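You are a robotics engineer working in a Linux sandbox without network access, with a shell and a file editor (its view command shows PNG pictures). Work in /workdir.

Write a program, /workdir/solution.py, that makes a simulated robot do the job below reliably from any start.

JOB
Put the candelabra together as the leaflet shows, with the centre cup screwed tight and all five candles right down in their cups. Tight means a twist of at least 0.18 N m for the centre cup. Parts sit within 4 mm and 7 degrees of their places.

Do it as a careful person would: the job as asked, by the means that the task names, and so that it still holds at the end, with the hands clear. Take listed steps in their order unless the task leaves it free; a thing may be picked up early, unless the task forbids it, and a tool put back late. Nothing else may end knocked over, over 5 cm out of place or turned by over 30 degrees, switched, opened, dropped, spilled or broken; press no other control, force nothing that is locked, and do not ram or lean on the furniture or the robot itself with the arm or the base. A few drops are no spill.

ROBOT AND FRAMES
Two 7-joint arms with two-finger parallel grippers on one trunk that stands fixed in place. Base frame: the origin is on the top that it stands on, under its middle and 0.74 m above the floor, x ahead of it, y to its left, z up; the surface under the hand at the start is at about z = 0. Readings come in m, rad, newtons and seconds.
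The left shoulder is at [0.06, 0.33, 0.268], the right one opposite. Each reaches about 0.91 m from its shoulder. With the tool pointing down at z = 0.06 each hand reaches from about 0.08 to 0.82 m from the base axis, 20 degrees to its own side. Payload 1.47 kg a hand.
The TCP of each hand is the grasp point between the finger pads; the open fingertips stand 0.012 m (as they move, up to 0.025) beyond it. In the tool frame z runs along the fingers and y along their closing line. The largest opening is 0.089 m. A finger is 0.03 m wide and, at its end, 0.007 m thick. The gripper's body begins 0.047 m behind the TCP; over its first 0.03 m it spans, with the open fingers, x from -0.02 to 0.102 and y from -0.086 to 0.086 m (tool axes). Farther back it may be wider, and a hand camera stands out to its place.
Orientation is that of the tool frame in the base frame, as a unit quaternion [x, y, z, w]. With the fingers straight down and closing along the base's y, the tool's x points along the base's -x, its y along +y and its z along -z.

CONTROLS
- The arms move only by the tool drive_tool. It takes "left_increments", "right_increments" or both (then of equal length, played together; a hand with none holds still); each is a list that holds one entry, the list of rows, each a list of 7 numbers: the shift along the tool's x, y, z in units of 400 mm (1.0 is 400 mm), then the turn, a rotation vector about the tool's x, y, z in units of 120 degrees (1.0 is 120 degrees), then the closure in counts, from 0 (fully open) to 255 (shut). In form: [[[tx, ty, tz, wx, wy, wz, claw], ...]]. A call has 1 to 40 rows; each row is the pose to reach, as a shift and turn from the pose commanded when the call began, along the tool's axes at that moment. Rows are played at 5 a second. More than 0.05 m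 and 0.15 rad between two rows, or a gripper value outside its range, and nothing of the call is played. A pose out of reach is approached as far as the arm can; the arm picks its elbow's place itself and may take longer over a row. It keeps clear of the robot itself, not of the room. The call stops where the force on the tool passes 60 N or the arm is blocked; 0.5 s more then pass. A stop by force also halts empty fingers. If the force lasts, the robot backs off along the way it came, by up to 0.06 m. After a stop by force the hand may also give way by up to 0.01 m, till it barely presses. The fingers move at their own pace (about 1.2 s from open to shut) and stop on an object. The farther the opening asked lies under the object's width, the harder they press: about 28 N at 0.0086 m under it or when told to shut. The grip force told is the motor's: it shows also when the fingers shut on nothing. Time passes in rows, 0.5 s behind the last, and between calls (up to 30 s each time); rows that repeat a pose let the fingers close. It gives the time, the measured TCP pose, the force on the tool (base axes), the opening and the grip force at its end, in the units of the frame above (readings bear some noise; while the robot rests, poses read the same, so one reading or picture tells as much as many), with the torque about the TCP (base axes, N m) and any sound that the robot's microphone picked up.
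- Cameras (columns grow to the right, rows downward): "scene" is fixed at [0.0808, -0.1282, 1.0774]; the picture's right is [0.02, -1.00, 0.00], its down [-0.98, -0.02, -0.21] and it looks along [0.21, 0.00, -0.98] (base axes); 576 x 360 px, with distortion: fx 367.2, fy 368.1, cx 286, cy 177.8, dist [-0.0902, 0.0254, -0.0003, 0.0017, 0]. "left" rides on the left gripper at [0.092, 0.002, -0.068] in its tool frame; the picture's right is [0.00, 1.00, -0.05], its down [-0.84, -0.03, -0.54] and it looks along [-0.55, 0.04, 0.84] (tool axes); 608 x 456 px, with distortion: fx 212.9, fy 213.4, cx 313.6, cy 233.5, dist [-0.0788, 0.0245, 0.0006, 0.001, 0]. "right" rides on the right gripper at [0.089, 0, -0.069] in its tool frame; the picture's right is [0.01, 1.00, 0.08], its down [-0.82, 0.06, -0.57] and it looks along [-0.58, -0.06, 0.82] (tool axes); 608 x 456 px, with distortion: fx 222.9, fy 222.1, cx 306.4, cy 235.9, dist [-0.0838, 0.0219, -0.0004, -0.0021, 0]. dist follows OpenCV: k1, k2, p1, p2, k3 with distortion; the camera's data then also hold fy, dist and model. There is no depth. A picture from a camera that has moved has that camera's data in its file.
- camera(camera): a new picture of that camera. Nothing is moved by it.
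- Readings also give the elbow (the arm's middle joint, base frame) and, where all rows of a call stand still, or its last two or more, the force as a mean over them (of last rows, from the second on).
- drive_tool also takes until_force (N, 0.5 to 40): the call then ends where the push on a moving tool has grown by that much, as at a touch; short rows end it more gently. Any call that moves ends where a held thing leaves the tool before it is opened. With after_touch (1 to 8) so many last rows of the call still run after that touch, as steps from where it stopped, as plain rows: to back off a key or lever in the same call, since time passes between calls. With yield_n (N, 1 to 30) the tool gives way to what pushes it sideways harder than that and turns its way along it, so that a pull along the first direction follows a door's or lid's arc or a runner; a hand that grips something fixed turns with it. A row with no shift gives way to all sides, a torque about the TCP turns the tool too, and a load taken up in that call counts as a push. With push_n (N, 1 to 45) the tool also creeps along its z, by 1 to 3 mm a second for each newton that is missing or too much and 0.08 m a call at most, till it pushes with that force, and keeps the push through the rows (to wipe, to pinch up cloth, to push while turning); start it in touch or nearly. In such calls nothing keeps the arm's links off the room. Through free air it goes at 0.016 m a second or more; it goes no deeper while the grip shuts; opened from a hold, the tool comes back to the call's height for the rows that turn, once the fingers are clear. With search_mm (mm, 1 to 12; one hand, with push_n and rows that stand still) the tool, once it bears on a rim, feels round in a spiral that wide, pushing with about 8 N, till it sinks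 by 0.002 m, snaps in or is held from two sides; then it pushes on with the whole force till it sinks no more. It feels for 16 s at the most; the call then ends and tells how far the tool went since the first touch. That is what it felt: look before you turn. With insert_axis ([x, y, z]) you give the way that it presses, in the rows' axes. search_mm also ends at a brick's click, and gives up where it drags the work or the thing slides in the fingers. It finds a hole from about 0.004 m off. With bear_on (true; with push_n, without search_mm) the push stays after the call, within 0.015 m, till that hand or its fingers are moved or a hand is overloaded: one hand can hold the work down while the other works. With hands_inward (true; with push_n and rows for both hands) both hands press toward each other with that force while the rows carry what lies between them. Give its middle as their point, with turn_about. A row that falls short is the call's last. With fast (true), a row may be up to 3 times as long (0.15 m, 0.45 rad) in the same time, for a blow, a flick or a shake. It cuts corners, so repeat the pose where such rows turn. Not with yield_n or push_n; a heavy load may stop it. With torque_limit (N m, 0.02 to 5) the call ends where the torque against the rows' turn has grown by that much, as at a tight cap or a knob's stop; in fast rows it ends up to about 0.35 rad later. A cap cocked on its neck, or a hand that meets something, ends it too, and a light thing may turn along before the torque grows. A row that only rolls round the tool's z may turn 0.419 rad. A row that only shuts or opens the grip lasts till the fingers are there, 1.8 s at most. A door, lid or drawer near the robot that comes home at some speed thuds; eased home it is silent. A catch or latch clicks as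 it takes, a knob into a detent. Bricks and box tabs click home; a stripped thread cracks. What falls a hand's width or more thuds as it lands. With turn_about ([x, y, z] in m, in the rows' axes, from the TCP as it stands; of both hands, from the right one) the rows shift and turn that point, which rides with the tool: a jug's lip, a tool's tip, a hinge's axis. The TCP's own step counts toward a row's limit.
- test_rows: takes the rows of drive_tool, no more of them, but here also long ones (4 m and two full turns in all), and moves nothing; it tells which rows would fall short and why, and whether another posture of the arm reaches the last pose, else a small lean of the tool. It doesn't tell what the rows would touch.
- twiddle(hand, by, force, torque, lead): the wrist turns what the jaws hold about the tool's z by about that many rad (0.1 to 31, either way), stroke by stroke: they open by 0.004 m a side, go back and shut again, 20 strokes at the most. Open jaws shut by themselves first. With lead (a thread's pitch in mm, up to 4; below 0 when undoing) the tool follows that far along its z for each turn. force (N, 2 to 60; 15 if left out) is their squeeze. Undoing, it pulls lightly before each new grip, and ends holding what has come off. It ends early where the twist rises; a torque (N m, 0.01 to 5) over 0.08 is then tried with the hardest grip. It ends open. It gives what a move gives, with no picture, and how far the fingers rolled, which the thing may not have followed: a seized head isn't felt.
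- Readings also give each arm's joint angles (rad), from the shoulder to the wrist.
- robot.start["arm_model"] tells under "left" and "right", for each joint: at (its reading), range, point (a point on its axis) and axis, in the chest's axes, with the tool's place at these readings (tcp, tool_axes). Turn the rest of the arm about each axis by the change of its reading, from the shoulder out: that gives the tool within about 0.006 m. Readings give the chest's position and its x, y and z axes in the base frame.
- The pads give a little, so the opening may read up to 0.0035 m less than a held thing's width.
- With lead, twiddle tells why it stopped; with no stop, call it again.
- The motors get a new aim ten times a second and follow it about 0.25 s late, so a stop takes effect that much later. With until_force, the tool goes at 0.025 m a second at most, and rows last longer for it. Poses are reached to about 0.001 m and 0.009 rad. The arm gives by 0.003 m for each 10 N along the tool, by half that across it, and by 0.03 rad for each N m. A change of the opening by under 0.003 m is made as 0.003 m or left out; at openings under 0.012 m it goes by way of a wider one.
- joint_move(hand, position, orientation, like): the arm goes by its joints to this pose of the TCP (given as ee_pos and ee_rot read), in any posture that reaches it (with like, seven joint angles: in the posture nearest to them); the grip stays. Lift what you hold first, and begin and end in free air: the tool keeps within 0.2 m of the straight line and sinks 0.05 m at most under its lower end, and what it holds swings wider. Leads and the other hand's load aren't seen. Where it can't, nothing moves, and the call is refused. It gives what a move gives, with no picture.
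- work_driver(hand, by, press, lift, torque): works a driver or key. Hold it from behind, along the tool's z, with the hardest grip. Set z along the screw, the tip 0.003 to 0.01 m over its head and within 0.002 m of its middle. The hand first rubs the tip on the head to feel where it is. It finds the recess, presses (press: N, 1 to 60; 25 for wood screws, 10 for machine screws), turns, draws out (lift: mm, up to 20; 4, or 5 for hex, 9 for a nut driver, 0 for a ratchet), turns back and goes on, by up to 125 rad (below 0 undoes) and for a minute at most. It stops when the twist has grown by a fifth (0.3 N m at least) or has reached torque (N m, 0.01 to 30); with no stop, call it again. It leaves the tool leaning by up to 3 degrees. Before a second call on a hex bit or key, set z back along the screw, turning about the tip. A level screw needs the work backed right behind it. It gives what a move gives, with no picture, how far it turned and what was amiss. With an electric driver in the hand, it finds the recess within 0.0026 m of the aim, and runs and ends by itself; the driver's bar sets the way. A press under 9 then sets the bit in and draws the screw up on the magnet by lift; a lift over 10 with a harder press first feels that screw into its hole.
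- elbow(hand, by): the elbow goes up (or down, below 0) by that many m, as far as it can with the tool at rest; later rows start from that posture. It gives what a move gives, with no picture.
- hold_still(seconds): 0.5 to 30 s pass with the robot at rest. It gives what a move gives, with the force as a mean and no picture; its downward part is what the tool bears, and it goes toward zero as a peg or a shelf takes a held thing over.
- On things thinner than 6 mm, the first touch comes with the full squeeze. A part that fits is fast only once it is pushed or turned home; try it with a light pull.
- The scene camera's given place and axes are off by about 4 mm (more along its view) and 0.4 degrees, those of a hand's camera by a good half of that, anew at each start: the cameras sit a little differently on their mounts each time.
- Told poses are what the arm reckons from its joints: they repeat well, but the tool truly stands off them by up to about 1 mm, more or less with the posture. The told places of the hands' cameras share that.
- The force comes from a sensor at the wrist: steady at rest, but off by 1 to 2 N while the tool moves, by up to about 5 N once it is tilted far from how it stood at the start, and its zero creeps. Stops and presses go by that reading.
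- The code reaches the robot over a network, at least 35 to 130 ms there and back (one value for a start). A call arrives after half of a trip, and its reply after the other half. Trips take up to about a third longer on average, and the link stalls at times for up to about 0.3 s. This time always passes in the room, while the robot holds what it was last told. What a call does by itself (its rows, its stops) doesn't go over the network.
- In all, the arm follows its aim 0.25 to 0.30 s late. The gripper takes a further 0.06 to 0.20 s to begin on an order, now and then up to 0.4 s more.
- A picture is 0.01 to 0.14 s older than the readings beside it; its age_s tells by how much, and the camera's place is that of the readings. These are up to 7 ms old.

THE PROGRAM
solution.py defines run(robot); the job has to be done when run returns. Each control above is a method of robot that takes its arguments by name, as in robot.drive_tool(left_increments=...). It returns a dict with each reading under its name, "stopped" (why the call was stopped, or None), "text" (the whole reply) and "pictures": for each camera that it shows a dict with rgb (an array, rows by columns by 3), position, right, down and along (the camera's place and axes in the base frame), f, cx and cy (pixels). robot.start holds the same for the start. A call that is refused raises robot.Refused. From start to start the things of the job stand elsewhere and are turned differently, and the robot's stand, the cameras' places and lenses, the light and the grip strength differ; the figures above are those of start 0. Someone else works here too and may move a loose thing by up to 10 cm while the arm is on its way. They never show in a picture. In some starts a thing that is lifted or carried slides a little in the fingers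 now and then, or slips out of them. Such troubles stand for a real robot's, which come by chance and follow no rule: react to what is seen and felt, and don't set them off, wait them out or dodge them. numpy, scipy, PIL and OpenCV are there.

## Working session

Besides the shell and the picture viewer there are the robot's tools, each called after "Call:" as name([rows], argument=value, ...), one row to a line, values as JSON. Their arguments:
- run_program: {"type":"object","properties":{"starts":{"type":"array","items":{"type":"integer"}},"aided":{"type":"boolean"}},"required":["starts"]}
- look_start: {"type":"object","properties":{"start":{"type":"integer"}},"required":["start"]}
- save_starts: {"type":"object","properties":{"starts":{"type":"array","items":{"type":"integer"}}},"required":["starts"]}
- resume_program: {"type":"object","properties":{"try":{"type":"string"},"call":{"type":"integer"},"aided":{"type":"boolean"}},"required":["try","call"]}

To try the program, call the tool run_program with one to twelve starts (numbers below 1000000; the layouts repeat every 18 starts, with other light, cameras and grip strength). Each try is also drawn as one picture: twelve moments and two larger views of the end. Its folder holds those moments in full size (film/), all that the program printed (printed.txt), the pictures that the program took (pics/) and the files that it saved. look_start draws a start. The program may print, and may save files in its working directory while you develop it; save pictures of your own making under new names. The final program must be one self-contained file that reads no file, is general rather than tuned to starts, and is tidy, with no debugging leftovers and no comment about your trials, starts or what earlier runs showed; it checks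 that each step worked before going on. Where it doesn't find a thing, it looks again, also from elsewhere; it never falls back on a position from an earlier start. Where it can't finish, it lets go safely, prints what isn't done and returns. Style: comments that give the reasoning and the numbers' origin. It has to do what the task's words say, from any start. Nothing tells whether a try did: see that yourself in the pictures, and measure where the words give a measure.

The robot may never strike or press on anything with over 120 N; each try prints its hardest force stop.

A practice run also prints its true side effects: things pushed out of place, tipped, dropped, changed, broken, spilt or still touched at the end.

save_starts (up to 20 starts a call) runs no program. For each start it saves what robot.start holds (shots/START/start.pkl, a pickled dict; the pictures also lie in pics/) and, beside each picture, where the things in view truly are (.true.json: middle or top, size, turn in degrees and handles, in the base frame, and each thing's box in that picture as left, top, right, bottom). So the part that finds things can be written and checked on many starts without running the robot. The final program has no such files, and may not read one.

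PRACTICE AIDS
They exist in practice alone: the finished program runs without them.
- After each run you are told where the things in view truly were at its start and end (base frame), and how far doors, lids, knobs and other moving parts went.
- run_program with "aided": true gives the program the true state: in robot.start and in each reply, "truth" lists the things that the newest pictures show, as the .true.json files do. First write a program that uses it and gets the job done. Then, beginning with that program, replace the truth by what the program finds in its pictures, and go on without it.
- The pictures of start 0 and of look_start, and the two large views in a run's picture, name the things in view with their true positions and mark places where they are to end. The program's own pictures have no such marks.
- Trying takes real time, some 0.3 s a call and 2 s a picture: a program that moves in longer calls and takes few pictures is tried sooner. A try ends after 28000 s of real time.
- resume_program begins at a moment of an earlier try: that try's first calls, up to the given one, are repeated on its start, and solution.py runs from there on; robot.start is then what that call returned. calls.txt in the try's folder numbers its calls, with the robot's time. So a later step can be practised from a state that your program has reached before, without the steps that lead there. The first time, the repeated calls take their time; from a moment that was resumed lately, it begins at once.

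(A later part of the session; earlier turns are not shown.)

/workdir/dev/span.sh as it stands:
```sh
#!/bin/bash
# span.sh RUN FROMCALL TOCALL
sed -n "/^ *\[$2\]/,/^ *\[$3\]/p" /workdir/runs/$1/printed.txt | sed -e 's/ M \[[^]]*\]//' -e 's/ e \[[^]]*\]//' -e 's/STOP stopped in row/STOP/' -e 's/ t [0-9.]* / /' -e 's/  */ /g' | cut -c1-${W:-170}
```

```bash
cd /workdir && grep -E "\] (press<)?(open_to<|feel<)?tighten<" runs/028_start111/printed.txt | sed -E 's/ q \[.*//' | cut -c1-200; dev/span.sh 028_start111 345 375 | cut -c1-220
```

```text
    [284] open_to<tighten<persist r [ 336.6 -262.   270.4] e [-0.1 -0.2  0.1] yaw 156.7 lean 0.7 F [0.3 0.7 0.2] M [-0.1   0.06 -0.02] op 46.0
    [286] feel<tighten<persist r [ 337.1 -262.9  188.1] e [0.2 0.3 0.1] yaw 127.4 lean 0.2 F [0.2 0.5 0.5] M [-0.07  0.04 -0.01] op 46.0
    [287] open_to<tighten<persist r [ 337.2 -262.8  188.2] e [0.3 0.4 0.2] yaw 127.4 lean 0.0 F [0.6 0.8 0.7] M [-0.06  0.03 -0.02] op 34.0
    [288] tighten<persist<work r [ 338.6 -262.5  188.3] e [1.7 0.7 0.3] yaw 127.4 lean 0.2 F [-0.7 -0.7 13.2] M [-0.21  0.26 -0.01] op 34.0
    [289] tighten<persist<work r [ 338.6 -262.3  188.3] e [1.7 0.9 0.3] yaw 124.8 lean 0.4 F [-0.6 -1.1 13.5] M [-0.21  0.26  0.14] op 34.0
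    [290] tighten<persist<work r [ 338.8 -262.3  188.3] e [1.9 0.9 0.3] yaw 121.8 lean 0.2 F [-0.5  1.3 14.5] M [-0.17  0.19  0.17] op 34.0
    [291] tighten<persist<work r [ 339.3 -262.4  188. ] e [2.4 0.8 0. ] yaw 118.8 lean 0.3 F [-0.8  1.4 14.7] M [-0.16  0.18  0.15] op 34.0
    [292] tighten<persist<work r [ 339.3 -262.3  187.8] e [ 2.4  0.9 -0.2] yaw 115.5 lean 0.8 F [-0.1 -0.3 14.1] M [-0.02 -0.04  0.1 ] op 34.0
    [293] tighten<persist<work r [ 339.7 -262.2  187.8] e [ 2.8  1.  -0.2] yaw 112.7 lean 0.8 F [ 1.2 -0.1 13.8] M [-0.03  0.06  0.16] op 34.0
    [294] tighten<persist<work r [ 339.6 -261.9  187.8] e [ 2.7  1.3 -0.2] yaw 109.8 lean 0.8 F [-0.6  1.5 12.8] M [0.   0.02 0.17] op 34.0
    [295] tighten<persist<work r [ 339.9 -261.8  188. ] e [3.  1.4 0. ] yaw 106.9 lean 0.9 F [ 1.1  0.2 13.8] M [-0.03  0.02  0.15] op 34.0
    [296] tighten<persist<work r [ 340.  -261.8  187.9] e [ 3.1  1.4 -0.1] yaw 103.8 lean 0.9 F [ 1.6  2.1 13.4] M [-0.01  0.1   0.14] op 34.0
    [297] press<tighten<persist r [ 336.6 -263.1  187.9] e [-0.3  0.1 -0.1] yaw 103.4 lean 0.8 F [0.5 0.8 0.5] M [ 0.03 -0.31 -0.01] op 34.0
    [307] open_to<tighten<persist r [ 280.3 -232.7  334.4] e [-0.1  0.3  0.7] yaw -29.9 lean 0.1 F [0.7 0.6 0.3] M [-0.09  0.11 -0.02] op 46.8
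    [309] feel<tighten<persist r [ 336.1 -262.7  188.3] e [-0.   0.2  0.3] yaw -53.0 lean 0.2 F [0.5 0.2 0.5] M [-0.03  0.08 -0.02] op 46.8
    [310] open_to<tighten<persist r [ 336.1 -262.7  188.2] e [-0.   0.2  0.2] yaw -53.0 lean 0.2 F [0.9 0.4 0.8] M [-0.04  0.07 -0.02] op 34.0
    [311] tighten<persist<work r [ 339.  -262.1  188. ] e [2.9 0.8 0. ] yaw -53.0 lean 0.8 F [-3.3  0.6 18.8] M [-0.06  0.14  0.  ] op 34.0
    [312] tighten<persist<work r [ 339.2 -261.6  187.9] e [ 3.1  1.3 -0.1] yaw -55.4 lean 1.1 F [-0.6  0.4 17.7] M [-0.07  0.08  0.17] op 34.0
    [313] tighten<persist<work r [ 339.9 -261.3  188.1] e [0. 0. 0.] yaw -58.6 lean 1.1 F [-0.4  1.5 17.3] M [-0.07 -0.09  0.19] op 34.0
    [314] tighten<persist<work r [ 340.1 -261.5  187.9] e [ 0.2 -0.2 -0.2] yaw -61.6 lean 1.4 F [ 1.4  1.1 18.4] M [-0.09  0.01  0.2 ] op 34.0
    [315] tighten<persist<work r [ 340.  -261.6  187.8] e [ 0.1 -0.3 -0.3] yaw -64.6 lean 1.3 F [-0.4  2.  17.4] M [-0.11 -0.05  0.19] op 34.0
    [316] tighten<persist<work r [ 339.8 -261.7  187.8] e [-0.1 -0.4 -0.3] yaw -67.6 lean 1.2 F [-1.8 -0.8 18.1] M [-0.08 -0.09  0.15] op 34.0
    [317] tighten<persist<work r [ 340.3 -262.1  187.4] e [ 0.4 -0.8 -0.7] yaw -70.6 lean 0.9 F [ 0.9  1.2 16.6] M [-0.1   0.07  0.16] op 34.0
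    [318] tighten<persist<work r [ 339.9 -261.4  187.5] e [ 0.  -0.1 -0.6] yaw -73.5 lean 1.1 F [-0.7  2.1 17.2] M [-0.1  -0.04  0.15] op 34.0
    [319] tighten<persist<work r [ 340.1 -261.9  187.3] e [ 0.2 -0.6 -0.8] yaw -76.4 lean 1.0 F [ 0.4  0.7 16.8] M [-0.07  0.    0.19] op 34.0
    [320] press<tighten<persist r [ 336.1 -262.9  187.5] e [0. 0. 0.] yaw -77.1 lean 0.9 F [1.2 1.1 0.5] M [-0.01 -0.25  0.  ] op 34.0
 [345] travel<look_at<<genexpr> r [ 397.2 -261.8 333.5] yaw 180.0 lean 0.1 F [0.3 0.5 0.5] op 88.8 q [ 0.2 -0.5 -0. 2.2 0. 1.4 0.2] 
 [346] look 78 right
 [347] travel<look_at<<genexpr> r [ 300. -209.9 333.5] yaw -60.0 lean 0.2 F [0.5 0.6 0.5] op 88.8 q [ 0.5 -0.7 -0. 2.4 -0. 1.5 -1.6] 
 [348] look 79 right
 [349] travel<look_at<<genexpr> r [ 307.4 -265.6 333.9] yaw 179.7 lean 0.3 F [0.4 0.9 0.4] op 88.8 q [ 0.2 -0.8 0. 2.4 0. 1.5 0.3] 
 [350] travel<look_at<<genexpr> r [ 304.1 -319.4 333.8] yaw 60.0 lean 0.1 F [0.6 0.4 0.5] op 88.8 q [ 0. -0.8 0. 2.4 0. 1.6 2.1] 
 [351] look 80 right
* track foot 0.54 err [-0.9 -0.8 -0.3] yaw 13.2 tilt 0.0/0 (1.9s)
* track foot 0.55 err [-0.9 -0.8 -0.3] yaw 13.2 tilt 0.0/0 (0.4s)
* ==== advance drip pan after call 351 [snap 15]
* plan #4 drip pan right slant -12 cost 0.54 from [ 0.3 -0.04 -0. ]/0 to [ 0.45 -0.28 0.11]/0 fit (2.4s)
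 [352] open_to<take<pick r [ 304.1 -319.3 333.7] yaw 60.1 lean 0.2 F [0.4 0.5 0.4] op 75.6 q [ 0. -0.8 0. 2.4 0. 1.6 2.1] 
 [353] travel<take<pick r [311.2 -27.9 170.3] yaw -135.0 lean 12.1 F [0.5 0.5 0. ] op 75.6 q [ 0.7 -0. 0.1 2.2 0. 1.2 0.1] 
 [354] travel<take<pick r [311.5 -28.6 83.8] yaw -135.2 lean 12.1 F [0.2 0.3 0.4] op 75.6 q [0.9 0.1 0. 2.3 0. 0.9 0.1] 
 [355] look 81 right
* track drip pan 0.88 err [ 0.3 -0.3 0.2] tilt 0.0/0 (0.1s)
 [356] feel<take<pick r [301.9 -40.6 25.6] yaw -135.1 lean 12.0 F [0.2 0.6 0.2] op 75.6 q [0.9 0.2 0. 2.4 0. 0.7 0.1] 
 [357] open_to<take<pick r [302. -40.7 25.7] yaw -135.1 lean 12.0 F [0. 0.7 0.4] op 54.0 q [0.9 0.2 0. 2.4 0. 0.7 0.1] 
 [358] move<pick<advance r [301.6 -40.7 86.3] yaw -135.1 lean 12.0 F [ 0.2 0.7 -0.3] op 54.0 q [0.8 0.1 0. 2.4 0. 0.9 0.1] 
 [359] travel<sight_seat<insert r [301.6 -40.8 229.8] yaw -135.1 lean 12.0 F [ 0.4 0.2 -0.4] op 54.0 q [ 0.8 -0.1 0. 2.2 0. 1.3 0.1] 
 [360] travel<sight_seat<insert r [ 457.4 -253.1 230.1] yaw 170.9 lean 11.8 F [ 0.3 0.7 -0.2] op 54.0 q [ 0.2 -0.1 -0. 2.1 0.1 1.3 0.3] 
 [361] travel<sight_seat<insert r [ 457.7 -252.5 206.5] yaw 170.5 lean 12.1 F [ 0.3 0.8 -0.4] op 54.0 q [ 0.2 -0. -0. 2.1 0.1 1.3 0.3] 
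 [362] look 82 right
 [363] travel<sight_seat<insert r [ 447.8 -312.5 207.2] yaw 170.7 lean 12.0 F [ 0.2 0.6 -0.4] op 54.0 q [ 0.1 -0.1 -0.1 2.2 0. 1.3 0.2] 
 [364] look 83 right
* sight_held drip pan agree 0.80 moved [-0.4 0.3 0. ] [-0.2 -1. -0. ] err [-0.3 -0.1 -0.2] tilt 0.9/0 (0.1s)
* track foot 0.52 err [-0.6 -0.3 -0.3] yaw 13.0 tilt 0.0/0 (0.2s)
 [365] travel<insert<advance r [ 453.3 -282.2 182.5] yaw 170.5 lean 11.2 F [ 0.3 0.5 -0.2] op 54.0 q [ 0.2 -0. -0.1 2.2 0.1 1.2 0.2] 
 [366] feel<lower<insert r [ 453.9 -281.9 138.8] yaw 170.5 lean 11.2 F [0.1 0.7 0.8] op 54.0 q [ 0.2 0. -0.1 2.3 0.1 1. 0.2] STOP 32 (right hand): the force on the tool c
* lower drip pan True calls 1 off(tool) [-0.1 -0.5 -0.6] (0.0s)
 [367] open_to<let_go<advance r [ 453.9 -281.9 138.8] yaw 170.5 lean 11.2 F [0.1 0.6 0.4] op 74.4 q [ 0.2 0. -0.1 2.3 0.1 1. 0.2] 
 [368] move<let_go<advance r [ 467. -285. 207.7] yaw 170.5 lean 11.1 F [0.6 0.9 0.2] op 74.4 q [ 0.2 -0. -0.1 2.1 0. 1.3 0.2] 
 [369] look 84 right
* track foot 0.57 err [-0.7 0.4 -0.3] yaw 12.9 tilt 0.0/0 (0.1s)
* gauge drip pan rise -0.7 agree 0.82 err [-1.2 -0.5 0. ] tilt 0.0/0 (0.3s)
* ==== advance drip pan after call 369 [snap 16]
* plan #5 drip pan left slant -0 cost 0.38 from [ 0.23 -0.1 -0. ]/0 to [ 0.22 -0.24 0.11]/0 fit (1.9s)
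 [370] open_to<take<pick l [290.7 329.6 340.6] yaw 88.2 lean 0.2 F [-0.1 -0.2 0.2] op 74.8 q [ 0. -0.8 -0. 2.4 -0. 1.6 -1.6] 
 [371] travel<park<make_room r [ 276.3 -408.6 339.9] yaw 68.1 lean 0.3 F [0.7 0.8 0.2] op 74.4 q [-0.4 -0.9 0. 2.4 0. 1.6 1.6] 
 TROUBLE no free way for the left hand [snap 17]
* ==== recover drip pan after call 371 [snap 18]
 [372] travel<look_at<<genexpr> r [ 399.8 -260.2 333.7] yaw -179.8 lean 0.4 F [0.6 0.6 0.7] op 74.4 q [ 0.2 -0.4 0. 2.2 0. 1.4 0.2] 
 [373] open_to<look_at<<genexpr> r [ 399.7 -260.1 333.3] yaw -179.9 lean 0.4 F [0.5 0.7 0.3] op 88.8 q [ 0.2 -0.4 0. 2.2 0. 1.4 0.2] 
 [374] look 85 right
 [375] travel<look_at<<genexpr> r [ 280.2 -232.9 333.3] yaw -29.9 lean 0.2 F [0.5 1. 0.4] op 88.8 q [ 0.4 -0.8 -0. 2.4 -0. 1.6 -2.2] 
```

```bash
cd /workdir && cat src/p5_look.py
```

```text
# ---------------------------------------------------------------------------
# Looking round
# ---------------------------------------------------------------------------

KIT = {LONG: 1, SHORT: 1, PAN: 4, BEAD: 1, CANDLE: 5, CUP: 1}
BRANCHES = (LONG, SHORT)
# The least agreement at which a part counts as seen: well over half of what it gives in its true place.
SEEN = {FOOT: 0.3, LONG: 0.3, SHORT: 0.3, PAN: 0.5, BEAD: 0.42, CANDLE: 0.47, CUP: 0.28}
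STUD_TOP = 0.161


def upright(thing):
    return thing.pose[2, 2] > 0.9


def round_from_above(thing):
    return thing.shape not in BRANCHES and abs(thing.pose[2, 2]) > 0.9


def plumb(arm, point):
    """The tool at that point, straight down and rolled as it is now."""
    return shift(point) @ turn(Z, heading(arm.pose[:3, 1]) - np.pi / 2) @ DOWN


class Lookout(Planner):
    """Finds the parts and keeps their places up to date."""

    def __init__(self, robot):
        super().__init__(robot)
        self.foot, self.built = None, []  # built: the foot and all that is on it

    def look_round(self):
        """Roll each hand on the spot, to learn how far the table extends before the arms go anywhere."""
        for arm in self.arms:
            start = arm.pose
            for roll in (110 * DEG, -110 * DEG):
                with contextlib.suppress(NoWay):
                    self.travel(arm, start @ turn(Z, roll), yielding=True)
                    self.table.carve(arm.look())

    def survey(self, again):
        """Pictures of the whole table; each time again they are taken from another side."""
        views, bearing = [], again * 2.1 if again else None
        for arm in self.arms[::-1]:
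            for row, y in enumerate((0.09, 0.29, 0.5)):
                for x in (0.58, 0.38, 0.18)[::(-1) ** row]:
                    point = np.array([x, np.sign(arm.shoulder[1]) * y, self.table.level])
                    if self.table.inset(point) > 0:
                        views.append(self.look_at(point, 0.4, [arm], bearing) or self.look_at(point, 0.45, None, bearing))
        return [view for view in views if view]

    def circle(self, point, distances, arms=None):
        """Pictures of a point from all round, one for each distance."""
        views = (self.look_at(point, distance, arms, 2 * np.pi * index / len(distances))
                 for index, distance in enumerate(distances))
        return [view for view in views if view]

    def identify(self, thing):
        """Tell from close by how a part lies, and how well it agrees then."""
        shape, others = thing.shape, [t for t in self.things if t is not thing]
        close = max(0.2, 2 * shape.radius)
        views = self.circle(thing.middle, [close] * 3) or self.circle(thing.middle, [close + 0.1] * 3)
        stride, swing = (np.pi, 6 * DEG) if shape in BRANCHES else (60 * DEG, 30 * DEG)  # a branch's line is plain from afar
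        fits = []
        for rest, period in RESTS[shape] if views else ():
            for yaw in heading(thing.pose[:3, 0]) + np.arange(0, period or 1, stride):
                pose = shift(thing.middle) @ turn(Z, yaw) @ rest @ shift(-shape.middle)
                guess = Thing(shape, rested(shape, pose, self.table.level))
                # The rarer ways to lie have to fit clearly better. Candles are mostly propped up, by their block.
                doubt = 0.06 * (rest is INVERTED)
                fits.append((track([guess], views, others, 0.024, swing * bool(period)), doubt, copy.copy(guess)))
                if shape is not FOOT and fits[-1][0] > 0.4 * max(fit[0] for fit in fits):
                    fits.append((prop_up(guess, views, others), doubt + 0.1 * (shape is not CANDLE), guess))
        possible = [(score, doubt, guess.pose) for score, doubt, guess in fits
                    if guess.cloud[:, 2].min() > self.table.level - 3 * MM and not pierces(guess, others)]
        score, _, thing.pose = max(possible, key=lambda fit: fit[0] - fit[1], default=(0, 0, thing.pose))
        return score

    def find(self, wanted, views, fallen=False):
        """Those parts of the wanted shapes that the pictures show; they join the known things."""
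        plan, found = Plan(self.table, views, self.things), []
        for shape in (shape for shape in (FOOT, *KIT) if shape in wanted):
            count, refuted = wanted.count(shape), []
            for score, thing in candidates(shape, plan, views, self.things):
                if count == 0 or len(refuted) == 4:
                    break
                # A fallen part may lie on one of another kind.
                if score < SEEN[shape] / 3 or hugs(thing, refuted + [t for t in self.things if t.shape is shape or not fallen]):
                    continue
                proposal = copy.copy(thing)
                self.things.append(thing)
                if fallen or shape is CUP or score < SEEN[shape] or not upright(thing):
                    score = self.identify(thing)
                elif shape is CANDLE:  # the holes of its block end 4 mm above the table
                    thing.pose = shift(4 * MM * Z) @ thing.pose
                if score < SEEN[shape] + 0.15 * hugs(thing, self.things):
                    self.things.remove(thing)
                    refuted.append(proposal)
                else:
                    self.table.claim(thing)
                    found.append(thing)
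                    count -= 1
        return found

    def has_strayed(self, thing, views):
        """Whether the pictures show that a thing is gone from its place. If it was only nudged, they are followed."""
        shown, others, nudged = clearest(thing, views, 4), [t for t in self.things if t is not thing], copy.copy(thing)
        if len(shown) < 2:
            return False
        score = track([nudged], shown, others, 0.012, 0 if round_from_above(thing) else 0.012 / thing.shape.radius)
        if score > SEEN[thing.shape] and apart(nudged.pose, thing.pose) > 5 * MM:
            thing.pose = nudged.pose
        return score < 0.8 * SEEN[thing.shape]

    def find_again(self, thing):
        """The pose of a thing that isn't where it was: look close by first, then all over the table."""
        last = thing.middle * (1, 1, 0) + self.table.level * Z
        for attempt in range(4):
            # While the hands look for it, it stays among the obstacles.
            views = self.survey(attempt - 1) if attempt else self.circle(last, [0.42] * 4)
            # In falling, it may have knocked others out of place.
            lost = [thing] + [t for t in self.things if t not in self.built + [thing]
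                              and (attempt or norm(t.middle - last) < 0.3) and self.has_strayed(t, views)]
            everything, poses = self.things, {}
            self.things = [t for t in everything if t not in lost + self.built * (thing is self.foot)]
            try:
                found = self.find([t.shape for t in lost], views, fallen=thing is not self.foot)
            finally:
                self.things = everything
            for old, new in sorted(itertools.product(lost, found), key=lambda pair: norm(pair[0].middle - pair[1].middle)):
                if old.shape is new.shape and old not in poses and new in found:
                    poses[old] = new.pose
                    found.remove(new)
            for stray in lost[1:]:
                stray.pose = poses.get(stray, stray.pose)
            if thing in poses:
                return poses[thing]
        raise Hopeless(f"the {thing.shape.name} is nowhere to be seen")

    def sight_post(self, views):
        """Find which way the foot's square post faces."""
        post = [view.near(carry(self.foot.pose, 0.125 * Z), 0.03) for view in views]
        poses = self.foot.pose @ turn(Z, np.arange(-45, 45, 3) * DEG)
        scores = [agreement([Thing(FOOT, pose)], post)[0] for pose in poses]
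        self.foot.pose = poses[ndimage.gaussian_filter1d(scores, 1, mode="wrap").argmax()]
        refine([self.foot], post, [0, 0, 0, 0, 0, 2 * DEG], reaches=(2, 1.5))

    def circle_post(self, arms=None):
        """Five sides, so that each picture sees the square at another angle."""
        return self.circle(carry(self.foot.pose, 0.13 * Z), (0.22, 0.15, 0.22, 0.15, 0.22), arms)

    def feel_level(self, arm):
        """Touch the foot's stud with the shut fingers: that gives the table's level."""
        over = plumb(arm, carry(self.foot.pose, (STUD_TOP + fingertip(0)) * Z))
        self.travel(arm, shift(0.02 * Z) @ over)
        arm.open_to(0)
        touched = arm.feel(shift(-0.008 * Z) @ over, 2, step=MM)
        level = place(arm.pose)[2] - fingertip(0) - STUD_TOP
        arm.move(shift(0.03 * Z) @ over)
        if not touched:
            raise Trouble("the foot's stud is not where it was seen")
        self.table.level, self.foot.pose = level, rested(FOOT, self.foot.pose, level)

    def calibrate(self):
        """Learn how each hand's camera sits, from pictures all round the foot."""
        foot, taken = self.foot, []
        for arm in sorted(self.arms, key=lambda arm: norm(arm.shoulder - foot.middle)):
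            arm.mount.error = np.eye(4)
            views = self.circle_post([arm])
            if len(views) < 2:
                continue
            seek([foot], views, 0.012)
            for _ in range(2):
                refine([foot], views, [5 * MM, 5 * MM, 5 * MM * (not taken), 0, 0, 0], mount=arm.mount, reaches=(5, 3, 2, 1.5))
                if not taken:
                    self.sight_post(views)
            if min(agreement([foot], [view])[0] for view in views) < SEEN[FOOT]:
                raise Trouble("the foot can't be made out clearly")
            if not taken:
                self.feel_level(arm)
                refine([foot], views, [2 * MM, 2 * MM, 0, 0, 0, 0], mount=arm.mount)
            taken += views
        self.sight_post(taken)

    def missing(self):
        return [shape for shape, count in KIT.items() for _ in range(count - sum(t.shape is shape for t in self.things))]

    def take_stock(self):
        """Find the foot, calibrate on it, then find the other parts."""
        views = [arm.first_view for arm in self.arms]
        self.look_round()
        for again in range(4):
            with contextlib.suppress(Trouble):
                views = self.survey(again) + views * (again == 0)
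                if not self.built:
                    self.things = []
                    for self.foot in self.find([FOOT], views):
                        self.calibrate()
                        self.built = [self.foot]
                if self.built and len(self.missing()) == len(self.find(self.missing(), views)):
                    return
        raise Hopeless("not found: " + ", ".join(shape.name for shape in (self.missing() if self.built else [FOOT])))

    def sight_stand(self, views):
        """Bring the place of the foot and all on it up to date. Tells whether it is still about there."""
        if not views:
            return False
        before = [thing.pose for thing in self.built]
        seek(self.built, views, 0.012, others=self.things)
        for thing in self.built:
            if thing.shape in BRANCHES:  # each has 6 degrees of play to either side on the post
                group = [thing] + [t for t in self.built if abs(carry(inv(thing.pose), t.middle)[0]) > 0.05]
                swings = about(thing.middle, turn(Z, span(14 * DEG, 0.5 * DEG)))
                best = swings[agreement(group, views, swings, self.things, blur=1).argmax()]
                for member in group:
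                    member.pose = best @ member.pose
                refine(group, views, [0, 0, 0, 0, 0, DEG], self.things, reaches=(2.5, 1.5))
        if track(self.built, views, self.things, 0, DEG * (len(self.built) > 1)) > SEEN[FOOT]:
            return True
        for thing, pose in zip(self.built, before):
            thing.pose = pose
        return False

    def regain_stand(self):
        """Make sure of the stand's place after a mishap, which may have shifted or turned it."""
        if self.sight_stand(self.circle(self.foot.middle, [0.35] * 2)):
            return
        motion = shift(place(self.find_again(self.foot)) - place(self.foot.pose))
        for thing in self.built:
            thing.pose = motion @ thing.pose
        bare = len(self.built) == 1
        views = self.circle_post() if bare else self.circle(self.foot.middle, [0.35] * 3)
        if views:
            track(self.built, views, self.things, 0.004, 0 if bare else np.pi)
        if not self.sight_stand(views):
            raise Trouble("the foot can't be made out clearly")
        if bare:
            self.sight_post(views)
```

```bash
cd /workdir && cat src/p1_shapes.py
```

```text
"""Assemble the candelabra with two arms and their hand cameras."""
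import collections
import contextlib
import copy
import itertools
from functools import cache, cached_property

import cv2
import numpy as np
from scipy import ndimage
from scipy.spatial import ConvexHull, cKDTree
from scipy.spatial.transform import Rotation

MM = 0.001
DEG = np.pi / 180
X, Y, Z = np.eye(3)
inv = np.linalg.inv


# ---------------------------------------------------------------------------
# Poses: 4 x 4 matrices, or stacks of them
# ---------------------------------------------------------------------------

def norm(v):
    return np.linalg.norm(v, axis=-1)


def unit(v):
    return v / (norm(v)[..., None] + 1e-12)


def wrap(angle, period=2 * np.pi):
    return (angle + period / 2) % period - period / 2


def heading(v):
    return np.arctan2(v[..., 1], v[..., 0])


def shift(v):
    v = np.asarray(v, float)
    pose = np.tile(np.eye(4), v.shape[:-1] + (1, 1))
    pose[..., :3, 3] = v
    return pose


def turn(axis, angle=1.0):
    vector = np.asarray(angle, float)[..., None] * axis
    pose = shift(0 * vector)
    pose[..., :3, :3] = Rotation.from_rotvec(vector.reshape(-1, 3)).as_matrix().reshape(vector.shape + (3,))
    return pose


def place(pose):
    return pose[..., :3, 3]


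def rotvec(pose):
    return Rotation.from_matrix(pose[..., :3, :3]).as_rotvec()


def carry(pose, points):
    """Points given in the frame of a pose, seen from outside."""
    return points @ np.swapaxes(pose[..., :3, :3], -1, -2) + (place(pose)[:, None] if pose.ndim == 3 else place(pose))


def about(point, motion):
    """The motion with its turn made about this point."""
    return shift(point) @ motion @ shift(-point)


def apart(a, b):
    """How far two poses differ; a turn counts as at 0.1 m from their origin."""
    error = inv(a) @ b
    return np.maximum(norm(place(error)), 0.1 * norm(rotvec(error)))


def lattice(*axes):
    return np.stack(np.meshgrid(*axes, indexing="ij"), -1).reshape(-1, len(axes))


def span(reach, step):
    """Steps to both sides of zero."""
    count = round(reach / step)
    return np.arange(-count, count + 1) * step


# ---------------------------------------------------------------------------
# Shapes of the parts, in mm. A body is a pair: its edge elements (point,
# tangent, the normals of the two faces that meet there) and a test for inside.
# ---------------------------------------------------------------------------

PITCH = 1.5  # mm between edge elements, some 3 px at working distance
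FACETS = 48  # such a polygon lies within 0.2 % of its circle


def stations(a, b):
    count = max(1, round(norm(b - a) / PITCH))
    return a + (b - a) * (np.arange(count)[:, None] + 0.5) / count


def elements(*columns):
    return np.stack(np.broadcast_arrays(*columns), -2).reshape(-1, 4, 3)


def spun(vectors, axis, count, phase=0.0):
    """Copies of the vectors, evenly spread round the axis."""
    return carry(turn(axis, (np.arange(count) + phase) * 2 * np.pi / count), np.atleast_2d(vectors))


def sleeve(points, tangent, normal, axis):
    """Lengthwise elements of a round face; the two that the view grazes form its outline."""
    return elements(spun(points, axis, FACETS), spun(tangent, axis, FACETS),
                    spun(normal, axis, FACETS, -0.5), spun(normal, axis, FACETS, 0.5))


def turned(profile, x=0.0):
    """A body of revolution about the upright through x. Its (radius, height) corners run up the outside."""
    corners = np.array([(r, 0, z) for r, z in profile], float)
    following = np.roll(corners, -1, 0)
    normals = np.cross(Y, unit(following - corners))
    edges = []
    for a, b, before, after in zip(corners, following, np.roll(normals, 1, 0), normals):
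        if a[0] > 0:
            edges.append(elements(*(spun(v, Z, round(2 * np.pi * a[0] / PITCH)) for v in (a, Y, before, after))))
        if a[0] + b[0] > 0 and abs(b[2] - a[2]) > PITCH:
            edges.append(sleeve(stations(a, b), unit(b - a), after, Z))
    edges = np.concatenate(edges)
    edges[:, 0, 0] += x
    section = np.zeros((2000, 3000), np.uint8)  # at 0.1 mm
    cv2.fillPoly(section, [np.round(np.array(profile) * 10).astype(np.int32)], 1)
    return edges, lambda px, py, pz: section[(pz * 10).astype(int), (np.hypot(px - x, py) * 10).astype(int)] > 0


def tube(path, radius):
    """A round rod along (x, z) corners."""
    corners = np.array([(x, 0, z) for x, z in path], float)
    edges, core = [], []
    for a, b in zip(corners, corners[1:]):
        core.append(stations(a, b))
        edges.append(sleeve(core[-1] - a + radius * Y, unit(b - a), Y, unit(b - a)))
        edges[-1][:, 0] += a
    core = cKDTree(np.concatenate(core)[:, ::2])
    return np.concatenate(edges), lambda px, py, pz: (
        np.hypot(core.query(np.stack(np.broadcast_arrays(px, pz), -1))[0], py) < radius)


def square(side, bottom, top, hole=False):
    """A square post, or a square hole, round the z axis."""
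    edges, sign = [], -1 if hole else 1
    for out, along in ((X, Y), (Y, -X), (-X, -Y), (-Y, X)):
        a, b = (out - along) * side / 2, (out + along) * side / 2
        edges += [elements(stations(a + top * Z, b + top * Z), along, Z, sign * out),
                  elements(stations(a + bottom * Z, b + bottom * Z), along, sign * Z, sign * out),
                  elements(stations(b + bottom * Z, b + top * Z), Z, sign * out, sign * along)]
    return np.concatenate(edges), lambda px, py, pz: (
        (np.maximum(abs(px), abs(py)) < side / 2) & (pz > bottom) & (pz < top))


class Shape:
    """A part's form in metres, with its origin in the middle of its underside and z up."""

    def __init__(self, name, colour, bodies, hole=None):
        self.name, self.colour = name, colour
        edges = np.concatenate([body[0] for body in bodies + [hole] if body])
        low, high = np.floor(edges[:, 0].min(0)), np.ceil(edges[:, 0].max(0))
        cells = np.ix_(*(np.arange(a, b) + 0.5 for a, b in zip(low, high)))
        solid = np.any([inside(*cells) for _, inside in bodies], axis=0)
        self.solid = np.pad(solid & ~hole[1](*cells) if hole else solid, 1)
        self.low, self.high = low * MM, high * MM
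        self.middle, self.radius = (self.low + self.high) / 2, norm(self.high - self.low) / 2
        self.points, self.tangents, self.normals = edges[:, 0] * MM, edges[:, 1], edges[:, 2:]
        self.crease = (edges[:, 2] * edges[:, 3]).sum(1) < np.cos(35 * DEG)
        skin = np.argwhere(self.solid & ~ndimage.binary_erosion(self.solid))
        self.cloud = (skin[np.unique(skin // 5, axis=0, return_index=True)[1]] - 0.5) * MM + self.low

    def contains(self, points):
        cells = ((points - self.low) / MM + 1).astype(int).clip(0, np.array(self.solid.shape) - 1)
        return self.solid[cells[..., 0], cells[..., 1], cells[..., 2]]

    def blocks(self, points, eye):
        """Which sight lines from the points to the eye pass through the part (all in its own frame)."""
        enter, leave = cross_box(points, eye, self.low, self.high)
        hit = enter < leave
        steps = enter[hit, None] + (leave - enter)[hit, None] * np.linspace(0, 1, round(self.high[2] / (1.5 * MM)) + 20)
        hit[hit] = self.contains(points[hit, None] + steps[..., None] * (eye - points[hit])[:, None]).any(1)
        return hit


def cross_box(points, eye, low, high):
    """Shares of the way from each point to the eye at which it enters and leaves a box."""
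    a, b = (low - points) / (eye - points + 1e-12), (high - points) / (eye - points + 1e-12)
    return np.minimum(a, b).max(-1).clip(0, None), np.maximum(a, b).min(-1).clip(None, 1)


# The profiles were traced from close side views of the parts, rectified to scale.
SOCKET = [(0, 0), (14, 0), (16, 2.4), (9, 7), (9, 11), (19, 15.8), (19, 17.8), (14.1, 17.8), (14.1, 42), (12.1, 42),
          (10.8, 40.4), (10.8, 22), (0, 22)]


def branch(name, arm):
    """A hub with a square hole and a candle socket on each side, arm mm from its middle."""
    bend = [(15, 8), (0.28 * arm, 8), (0.43 * arm, 23), (0.51 * arm, 25), (0.59 * arm, 23), (0.74 * arm, 8), (arm - 9, 8)]
    bodies = [turned([(0, 0), (15, 0), (16, 1), (16, 15), (15, 16), (0, 16)])]
    for side in (-1, 1):
        bodies += [turned(SOCKET, side * arm), tube([(side * x, z) for x, z in bend], 4.5)]
    return Shape(name, "silver", bodies, square(12.6, 0, 16, hole=True))


LONG, SHORT = branch("long branch", 115), branch("short branch", 85)
FOOT = Shape("foot", "silver", [
    turned([(0, 0), (60, 0), (60, 5), (47, 14), (19, 27), (11, 40), (16, 46), (10, 56), (12, 72), (9, 86), (16, 90),
            (16, 95), (0, 95)]),
    square(11.3, 95, 148.5), turned([(0, 148), (3.8, 148), (3.8, 161), (0, 161)])])
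BEAD = Shape("bead", "gold", [turned([
    (9.6, 0), (13, 0), (16.3, 3), (17.9, 7), (18.5, 11), (17.9, 15), (16.3, 19), (13, 22), (9.6, 22), (8.7, 21),
    (8.7, 1)])])
CUP = Shape("centre cup", "silver", [turned([
    (4, 0), (12, 0), (12, 14), (17, 18), (17, 23), (14, 26), (14, 46), (12, 46), (10.8, 44.4), (10.8, 26), (0, 26),
    (0, 16), (4, 16)])])
PAN = Shape("drip pan", "gold", [turned([(14.8, 0), (23, 0), (28, 4.5), (28, 10.7), (24.8, 10.7), (22, 3.7), (14.8, 3.7)])])
CANDLE = Shape("candle", "red", [turned([(0, 0), (10.5, 0), (10.5, 88), (3, 100), (0, 100)])])
```

```bash
cd /workdir && cat src/p3_room.py
```

```text
# ---------------------------------------------------------------------------
# The table and what stands on it
# ---------------------------------------------------------------------------

class Table:
    """Wherever a camera has seen cloth, the sight line is free. All else counts as taken."""

    CELL = 0.01
    TALLEST = 0.28  # the leaflet, at 0.265, is the tallest thing on the table
    BASE = 0.11  # the radius of the arms' bases, which stand on it and may hide its corners

    def __init__(self, shoulders):
        self.level = -0.005  # midway in the range that the robot's stand allows, till it is felt
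        self.shoulders = np.array(shoulders)
        self.xs, self.ys = 0.35 + span(0.75, self.CELL), span(1.0, self.CELL)  # all that the arms reach
        self.cells = lattice(self.xs, self.ys, [0.0])
        self.heights = np.full(len(self.cells), self.TALLEST)
        self.edges = None

    def carve(self, view):
        for height in np.arange(0, self.TALLEST - 0.01, 0.02):
            open_cells = np.flatnonzero(self.heights > height)
            pixels = view.project(self.cells[open_cells] + (self.level + height) * Z)
            framed = view.frames(pixels)
            column, row = pixels[framed].round().astype(int).T
            self.heights[open_cells[framed][view.cloth[row, column] > 0]] = height
        bare = ndimage.binary_opening((self.heights == 0).reshape(len(self.xs), -1), np.ones((4, 4)))
        corners = np.vstack([self.cells[bare.ravel()], *(self.shoulders + spun(self.BASE * X, Z, 8))])
        self.edges = ConvexHull(corners[:, :2]).equations

    def inset(self, points):
        """How far points lie within the table's outline. Any side may be a wall, but for those behind the robot."""
        beyond = points[..., :2] @ self.edges[:, :2].T + self.edges[:, 2]
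        return -np.where((self.edges[:, 0] < -0.3) & (points[..., 2:3] > self.TALLEST), -1, beyond).max(-1)

    def height_at(self, point):
        return self.heights[norm((self.cells - point)[:, :2]).argmin()]

    def claim(self, thing):
        """Take a recognised part off the map; from now on its own shape stands for it."""
        # A standing candle has its block, 24 mm high, for up to 45 mm round it.
        in_block = thing.shape is CANDLE and thing.pose[2, 2] > 0.9
        close = np.flatnonzero(norm((self.cells - thing.middle)[:, :2]) < 0.2)
        close = close[cKDTree(thing.cloud[:, :2]).query(self.cells[close, :2])[0] < (0.045 if in_block else 0.025)]
        self.heights[close] = np.minimum(self.heights[close], 0.024 * in_block)

    def clutter(self):
        """Surface points of all that the map holds."""
        heights = self.heights * (self.inset(self.cells) > 0)
        lowest = ndimage.minimum_filter(heights.reshape(len(self.xs), -1), 3).ravel()
        layers = [self.cells[(lowest < z) & (z < heights)] + z * Z for z in np.arange(0.01, self.TALLEST, 0.02)]
        return np.concatenate(layers + [(self.cells + heights[:, None] * Z)[heights > 0]]) + self.level * Z


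# ---------------------------------------------------------------------------
# The arms
# ---------------------------------------------------------------------------

HANDS = ("left", "right")
DOWN = turn(Y, np.pi)
ROW_SHIFT, ROW_TURN = 0.02, 0.1  # an easy pace, at 5 rows a second


class Trouble(Exception):
    """A step did not work out."""


class NoWay(Trouble):
    """A move was not made, so nothing has been disturbed."""


class Hopeless(Exception):
    """Trying again is of no use."""


def pinch(gap, margin):
    """A cost that is 0 with the margin kept and 1 at touch."""
    return (1 - gap / margin).clip(0, None) ** 2


TOO_RISKY = 1.25  # a little over 1, since the hand and the map are modelled on the large side


def box_gap(points, boxes):
    """Each point's distance from the nearest box; below zero inside."""
    beyond = np.maximum(boxes[:, None, 0] - points, points - boxes[:, None, 1])
    return (norm(beyond.clip(0, None)) + beyond.max(-1).clip(None, 0)).min(0)


def straight(start, goal, step):
    """Poses a row apart, from start (left out) to goal."""
    move = inv(start) @ goal
    rows = int(max(norm(place(move)) / step, norm(rotvec(move)) / ROW_TURN)) + 1
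    shares = np.arange(1, rows + 1) / rows
    return start @ shift(shares[:, None] * place(move)) @ turn(rotvec(move), shares)


def legs(a, b, step):
    """Joint angles from a (left out) to b; the last joint has a short lever and may go thrice as far."""
    return np.linspace(a, b, int(np.ceil((abs(b - a) / (1, 1, 1, 1, 1, 1, 3)).max() / step)) + 1)[1:]


class Arm:
    def __init__(self, robot, name):
        self.robot, self.name, self.reading = robot, name, robot.start
        model, chest = robot.start["arm_model"][name], shift(robot.start["chest position"])
        chest[:3, :3] = np.transpose(robot.start["chest axes"])
        self.rest, self.range = np.array(model["at"]), np.array(model["range"])
        self.pivots, self.axes = carry(chest, np.array(model["point"])), unit(np.array(model["axis"]) @ chest[:3, :3].T)
        self.rest_tool = shift(model["tcp"])
        self.rest_tool[:3, :3] = np.transpose(model["tool_axes"])
        self.rest_tool = chest @ self.rest_tool
        self.shoulder = self.pivots[0]
        self.mount = Mount()
        self.aim, self.claw = self.pose, 0
        # The thing in the hand, the grasp chosen, its true pose in the tool frame, and the opening at which it was taken.
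        self.held, self.grasp, self.grip, self.width = None, None, None, 0.0
        self.tried = []  # tool poses that it has gone for in the present step
        self.first_view = self.look()
        self.eye = carry(inv(self.pose), self.first_view.eye)

    def read(self, what):
        return np.array(self.reading[f"{self.name}_{what}"], float)

    @property
    def pose(self):
        return shift(self.read("ee_pos")) @ turn(Rotation.from_quat(self.read("ee_rot")).as_rotvec())

    @property
    def opening(self):
        return float(self.read("opening"))

    def look(self):
        picture = self.robot.camera(camera=self.name)["pictures"][self.name]
        return View(picture, self.mount, self.pose, self.opening)

    def chain(self, angles):
        """Tool poses, joint pivots and joint axes for rows of joint angles."""
        pose, pivots, axes = shift(0 * angles[:, :3]), [], []
        for pivot, axis, angle in zip(self.pivots, self.axes, (angles - self.rest).T):
            pivots.append(pose[:, :3, :3] @ pivot + place(pose))
            axes.append(pose[:, :3, :3] @ axis)
            pose = pose @ about(pivot, turn(axis, angle))
        return pose @ self.rest_tool, np.stack(pivots, 1), np.stack(axes, 1)

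    def solve(self, poses):
        """Joint angles for tool poses with the elbow up (third joint at 0), and by how much they miss."""
        bearing = heading(place(poses) - 0.25 * poses[:, :3, 2] - self.shoulder)
        side = np.sign(self.axes[0, 2])  # the arms mirror each other
        angles = np.tile([0, 0, 0, 1.2, 0, 1.2, 0.0], (len(poses), 1))
        angles[:, 0] = side * bearing
        angles[:, 6] = side * (bearing - heading(poses[:, :3, 1]) - np.pi / 2)
        for _ in range(14):
            tool, pivots, axes = self.chain(angles)
            error = np.hstack([place(poses) - place(tool), 0.3 * rotvec(poses @ inv(tool))])
            jacobian = np.dstack([np.cross(axes, place(tool)[:, None] - pivots), 0.3 * axes])
            jacobian[:, 2] = 0
            step = (jacobian @ np.linalg.solve(jacobian.swapaxes(1, 2) @ jacobian + 1e-4 * np.eye(6), error[..., None]))[..., 0]
            angles += step / np.maximum(1, abs(step).max(1, keepdims=True) / 0.4)
        return wrap(angles), norm(error)

    def balls(self, angles):
        """The arm as spheres (x, y, z, radius): upper arm and elbow, forearm and wrist, hand, camera."""
        tool, pivots, _ = self.chain(angles)
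        shoulder, elbow, wrist, flange = pivots[:, 0], pivots[:, 3], pivots[:, 5], pivots[:, 6]
        eye = tool[:, :3, :3] @ self.eye + place(tool)
        spheres = [(a + share * (b - a), radius) for a, b, sizes in (
            (shoulder, elbow, {0: 0.11, 0.35: 0.08, 0.7: 0.09, 1: 0.11}),
            (elbow, wrist, {0.25: 0.08, 0.5: 0.06, 0.75: 0.06, 1: 0.07}),
            (flange, place(tool), {-0.6: 0.06, 0: 0.06, 0.5: 0.08, 0.9: 0.05})) for share, radius in sizes.items()]
        return np.stack([np.c_[centre, np.full(len(angles), radius)] for centre, radius in spheres + [(eye, 0.035)]], 1)

    def note(self, reading, aim=None):
        """Take in a reply. Tells why the arm stopped early, or None."""
        self.reading = reading
        # Rows count from the commanded pose, which the motors follow in steps of 1 mm and 0.5 degrees.
        # Keeping track of it avoids adding up these roundings.
        self.aim = self.pose if aim is None or self.miss(aim) > 4 * MM else aim
        if self.held:
            self.held.pose = self.pose @ self.grip
            if self.opening < self.width - 3 * MM:
                lost, self.held = self.held, None
                raise Trouble(f"the {lost.shape.name} slipped out of the {self.name} hand")
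        return reading["stopped"]

    def miss(self, goal):
        return apart(self.pose, goal)

    def drive(self, poses, **options):
        moves = inv(self.aim) @ poses
        rows = np.c_[place(moves) / 0.4, rotvec(moves) / (120 * DEG), np.full(len(moves), self.claw)]
        return self.note(self.robot.drive_tool(**{f"{self.name}_increments": [rows.tolist()]}, **options), poses[-1])

    def move(self, *goals):
        rows = [[*straight(start, goal, ROW_SHIFT), goal] for start, goal in zip((self.aim, *goals), goals)]
        if self.drive(np.concatenate(rows)) or self.miss(goals[-1]) > 0.01:
            raise Trouble(f"the {self.name} hand was held up")

    def feel(self, goal, force, step=4 * MM):
        """Move toward a pose till the push has grown by so many newtons. Tells whether it did."""
        start, way = self.aim, place(goal) - place(self.aim)
        if not self.drive(straight(start, goal, max(step, norm(way) / 39)), until_force=force):
            return False
        self.aim = shift(unit(way) * (unit(way) @ (place(self.pose) - place(goal)))) @ goal
        return True

    def press(self, force, seconds, wring=0.0, **options):
        """Push the load down along its axis, following whatever gives way, and turn it to and fro by wring."""
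        # The last stroke is a clockwise one: had the centre cup followed its candle, that would draw it tight again.
        rolls = turn(Z, wring * np.sin(np.arange(1, round(5 * seconds) + 1) * np.pi / 8) ** 2)
        load = self.grip if self.held else DOWN
        self.drive(self.aim @ load @ rolls @ inv(load), push_n=force, insert_axis=(-load[:3, 2]).tolist(), **options)
        self.aim = self.pose

    def swing(self, goal, angles):
        try:
            reply = self.robot.joint_move(hand=self.name, position=place(goal).tolist(), like=angles.tolist(),
                                          orientation=Rotation.from_matrix(goal[:3, :3]).as_quat().tolist())
        except self.robot.Refused as refusal:
            raise NoWay(f"the {self.name} arm refused a move: {refusal}") from refusal
        if self.note(reply, goal):
            raise Trouble(f"the {self.name} arm did not get there: {reply['stopped']}")

    def open_to(self, opening):
        self.claw = int(np.clip(255 * (1 - opening / WIDEST), 0, 255))
        self.drive(np.array([self.aim] * 2))


class Planner:
    """Moves the arms clear of the table, the things on it and each other."""

    def __init__(self, robot):
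        self.robot, self.arms = robot, [Arm(robot, name) for name in HANDS]
        self.table, self.things = Table([arm.shoulder for arm in self.arms]), []
        fixed = [View(picture, Mount()) for name, picture in robot.start["pictures"].items() if name not in HANDS]
        for view in fixed + [arm.first_view for arm in self.arms]:
            self.table.carve(view)

    def other(self, arm):
        return self.arms[arm is self.arms[0]]

    def obstacles(self, skip=()):
        return np.concatenate([self.table.clutter()] + [thing.cloud for thing in self.things if thing not in skip])

    def judge(self, arm, opening, points, alone=False):
        """A function that gives the risk of tool poses: 0 is easy, from 1 on something touches or is out of reach.

        points are the obstacles on the table. alone leaves out the hand's load and the other arm, which will make room.
        """
        bodies = [(np.eye(4), hand_boxes(opening))]
        if arm.held and not alone:
            bodies.append((arm.grip, np.array([[arm.held.shape.low, arm.held.shape.high]])))
        corners = np.concatenate([carry(frame, lattice(*box.T)) for frame, boxes in bodies for box in boxes])
        tree = cKDTree(points)
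        # The camera pole at the origin and the arms' columns are higher than the table's map.
        balls = [(0, 0, z, 0.05) for z in np.arange(0.05, 0.9, 0.05)]
        balls += [(*a.shoulder[:2], z, 0.065) for a in self.arms for z in np.arange(0.05, 0.3, 0.05)]
        rival = self.other(arm).balls(self.other(arm).read("joint angles")[None])[0]
        balls = np.vstack([balls, rival[:1] if alone else rival])

        def gap(pose, spots):
            return np.min([box_gap(carry(inv(pose @ frame), spots), boxes) for frame, boxes in bodies], axis=0)

        def risk(poses, angles=None):
            angles, miss = arm.solve(poses) if angles is None else (angles, np.zeros(len(poses)))
            spare = np.minimum(angles - arm.range[:, 0], arm.range[:, 1] - angles)
            links, outer = arm.balls(angles)[:, 2:9], carry(poses, corners)
            centres, radii = links[:, 2:, :3], links[:, 2:, 3]  # of the forearm and wrist
            cost = norm(np.transpose([
                np.minimum(miss / MM, 10),
                pinch(spare, 0.45).sum(1),  # near a joint's end the elbow swings out
                pinch(2.75 - angles[:, 3], 0.4) + pinch(angles[:, 3] - 0.5, 0.4),  # the elbow folded up, or straight
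                pinch(angles[:, 5] - 0.1, 0.4),  # a straight wrist is singular
                pinch(2.2 - abs(angles[:, 4]), 0.7),
                pinch((norm(centres[:, :, None] - balls[:, :3]) - radii[..., None] - balls[:, 3]).min((1, 2)), 0.03),
                pinch((tree.query(centres, distance_upper_bound=0.15)[0] - radii).min(1), 0.03),
                pinch((self.table.inset(links) - links[..., 3]).min(1) + 0.02, 0.04),
                pinch(self.table.inset(outer).min(1) + 0.01, 0.04),
                pinch(outer[..., 2].min(1) - self.table.level, 1.5 * MM),
                pinch(carry(poses, arm.eye[None])[:, 0, 2] - 0.02 - self.table.level, 0.015)]))
            for index in np.flatnonzero(cost < 5):
                pose = poses[index]
                near = points[((points > outer[index].min(0) - 0.02) & (points < outer[index].max(0) + 0.02)).all(1)]
                cost[index] = norm([cost[index], pinch(gap(pose, near).min(initial=1), 0.02),
                                    pinch((gap(pose, balls[:, :3]) - balls[:, 3]).min(), 0.03)])
            return cost

        return risk

    def routes(self, arm, goal):
        """Ways to a goal as lists of joint angles, the plainest and lowest first."""
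        ends = np.array([arm.pose, goal])
        now, ((_, end), (_, short)) = arm.read("joint angles"), arm.solve(ends)
        floors = [0] + [z for z in (0.17, 0.23, 0.29, 0.35, 0.42) if z > ends[:, 2, 3].min()]
        # A detour rolls the hand at one spot of the way only, drawn in toward the shoulder and away from walls.
        for detour, floor in itertools.product([None, *lattice((0.5, 0, 1), (0, 0.1, 0.2))], floors):
            lifts = (floor - ends[:, 2, 3]).clip(0, None)
            corners, miss = arm.solve(shift(lifts[:, None] * Z) @ ends)
            a, b = np.where(lifts[:, None] > 0, corners, [now, end])
            route, misses = [now, a, b, end], [short, *miss[lifts > 0]]
            if detour is not None:
                spot = arm.chain((a + detour[0] * (b - a))[None])[0]
                via, miss = arm.solve(shift(detour[1] * unit((arm.shoulder - place(spot)) * (1, 1, 0))) @ spot)
                route[2:2] = np.r_[via[0, :6], a[6]], np.r_[via[0, :6], b[6]]
                misses.append(miss[0])
            if max(misses) < MM:
                yield route

    def travel(self, arm, goal, yielding=False):
        """Long moves go by the joints: along rows the arm would swing its elbow out as the hand turns."""
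        if not yielding:
            self.make_room(arm, goal)
        risk = self.judge(arm, arm.opening, self.obstacles([arm.held]))
        best, least = None, 1
        for route in self.routes(arm, goal):
            angles = np.concatenate([route[:1]] + [legs(a, b, 0.06) for a, b in zip(route, route[1:])])
            risks = risk(arm.chain(angles)[0], angles)
            # A tight start or goal is no fault of the way; what counts is a risk that rises in between.
            worst = (risks - np.maximum(np.minimum.accumulate(risks), np.minimum.accumulate(risks[::-1])[::-1])).max()
            if worst < least - 0.05 and risks[-1] < TOO_RISKY:
                best, least = route, worst
            if least < 0.1:
                break
        if best is None:
            raise NoWay(f"no free way for the {arm.name} hand")
        for angles in np.concatenate([legs(a, b, 1.0) for a, b in zip(best, best[1:])])[:-1]:
            arm.swing(arm.chain(angles[None])[0][0], angles)
        arm.swing(goal, best[-1])

    def make_room(self, arm, goal):
        """Take the other arm away from this one's way to a goal."""
        ways = [np.linspace(*arm.solve(shift(rise * Z) @ np.array([arm.pose, goal]))[0], 6) for rise in (0, 0.15)]
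        self.park(self.other(arm), arm.balls(np.concatenate(ways)).reshape(-1, 4))

    def park(self, arm, busy):
        """If an arm is near these spheres, draw it in, high up by its shoulder."""
        def crowding(angles):
            balls = arm.balls(angles)[:, 2:, None]
            return pinch((norm(balls[..., :3] - busy[:, :3]) - balls[..., 3] - busy[:, 3]).min((1, 2)), 0.25)

        now = crowding(arm.read("joint angles")[None])[0]
        if now < 0.3:
            return
        outward = np.sign(arm.shoulder[1]) * np.arange(-40, 121, 20) * DEG  # never behind the camera pole
        bearing, radius, height, roll = lattice(outward, (0.23, 0.32), (0.34, 0.48, 0.62), span(1.6, 1.6)).T
        spots = (shift(arm.shoulder * (1, 1, 0)) @ turn(Z, bearing) @ shift(np.c_[radius, 0 * radius, height])
                 @ turn(Z, np.pi + roll) @ DOWN)
        crowded, risk = crowding(arm.solve(spots)[0]), self.judge(arm, arm.opening, self.obstacles())(spots)
        cost = crowded + risk + 0.3 * height + 0.1 * arm.miss(spots)
        for index in np.argsort(cost)[:12]:
            if risk[index] < 0.7 and crowded[index] < 0.8 * now:
                with contextlib.suppress(NoWay):
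                    self.travel(arm, spots[index], yielding=True)
                    return

    def look_at(self, point, distance, arms=None, bearing=None):
        """A picture of a point from above, by the hand that gets there best; None if neither does.

        With a bearing the camera stands 25 degrees off the vertical to that side.
        """
        yaw, lean, slant = lattice(np.arange(12) * 30 * DEG, (0, 20 * DEG), (15 * DEG, 25 * DEG, 35 * DEG)).T
        # The fingers hide what lies more than 40 degrees from the tool's axis.
        rays = np.c_[-np.sin(slant), 0 * slant, np.cos(slant)]
        poses = shift(point) @ turn(Z, yaw) @ turn(Y, lean) @ DOWN
        sight = -(poses[:, :3, :3] @ rays[..., None])[..., 0]
        wanted = Z if bearing is None else (turn(Z, bearing) @ turn(Y, 25 * DEG))[:3, 2]
        options = []
        for arm in arms or [arm for arm in self.arms if not arm.held]:
            spots = poses @ shift(-distance * rays - arm.eye)
            risk = self.judge(arm, WIDEST, self.obstacles(), alone=True)(spots)
            cost = risk + 0.5 * norm(sight - wanted) + 0.2 * abs(slant - 25 * DEG) + 0.2 * arm.miss(spots)
            options += [(cost[i], arm, spots[i]) for i in np.argsort(cost)[:2] if risk[i] < 0.7]
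        for _, arm, spot in sorted(options, key=lambda option: option[0]):
            with contextlib.suppress(NoWay):
                self.travel(arm, spot)
                if arm.claw:
                    arm.open_to(WIDEST)
                view = arm.look()
                self.table.carve(view)
                return view
        return None
```

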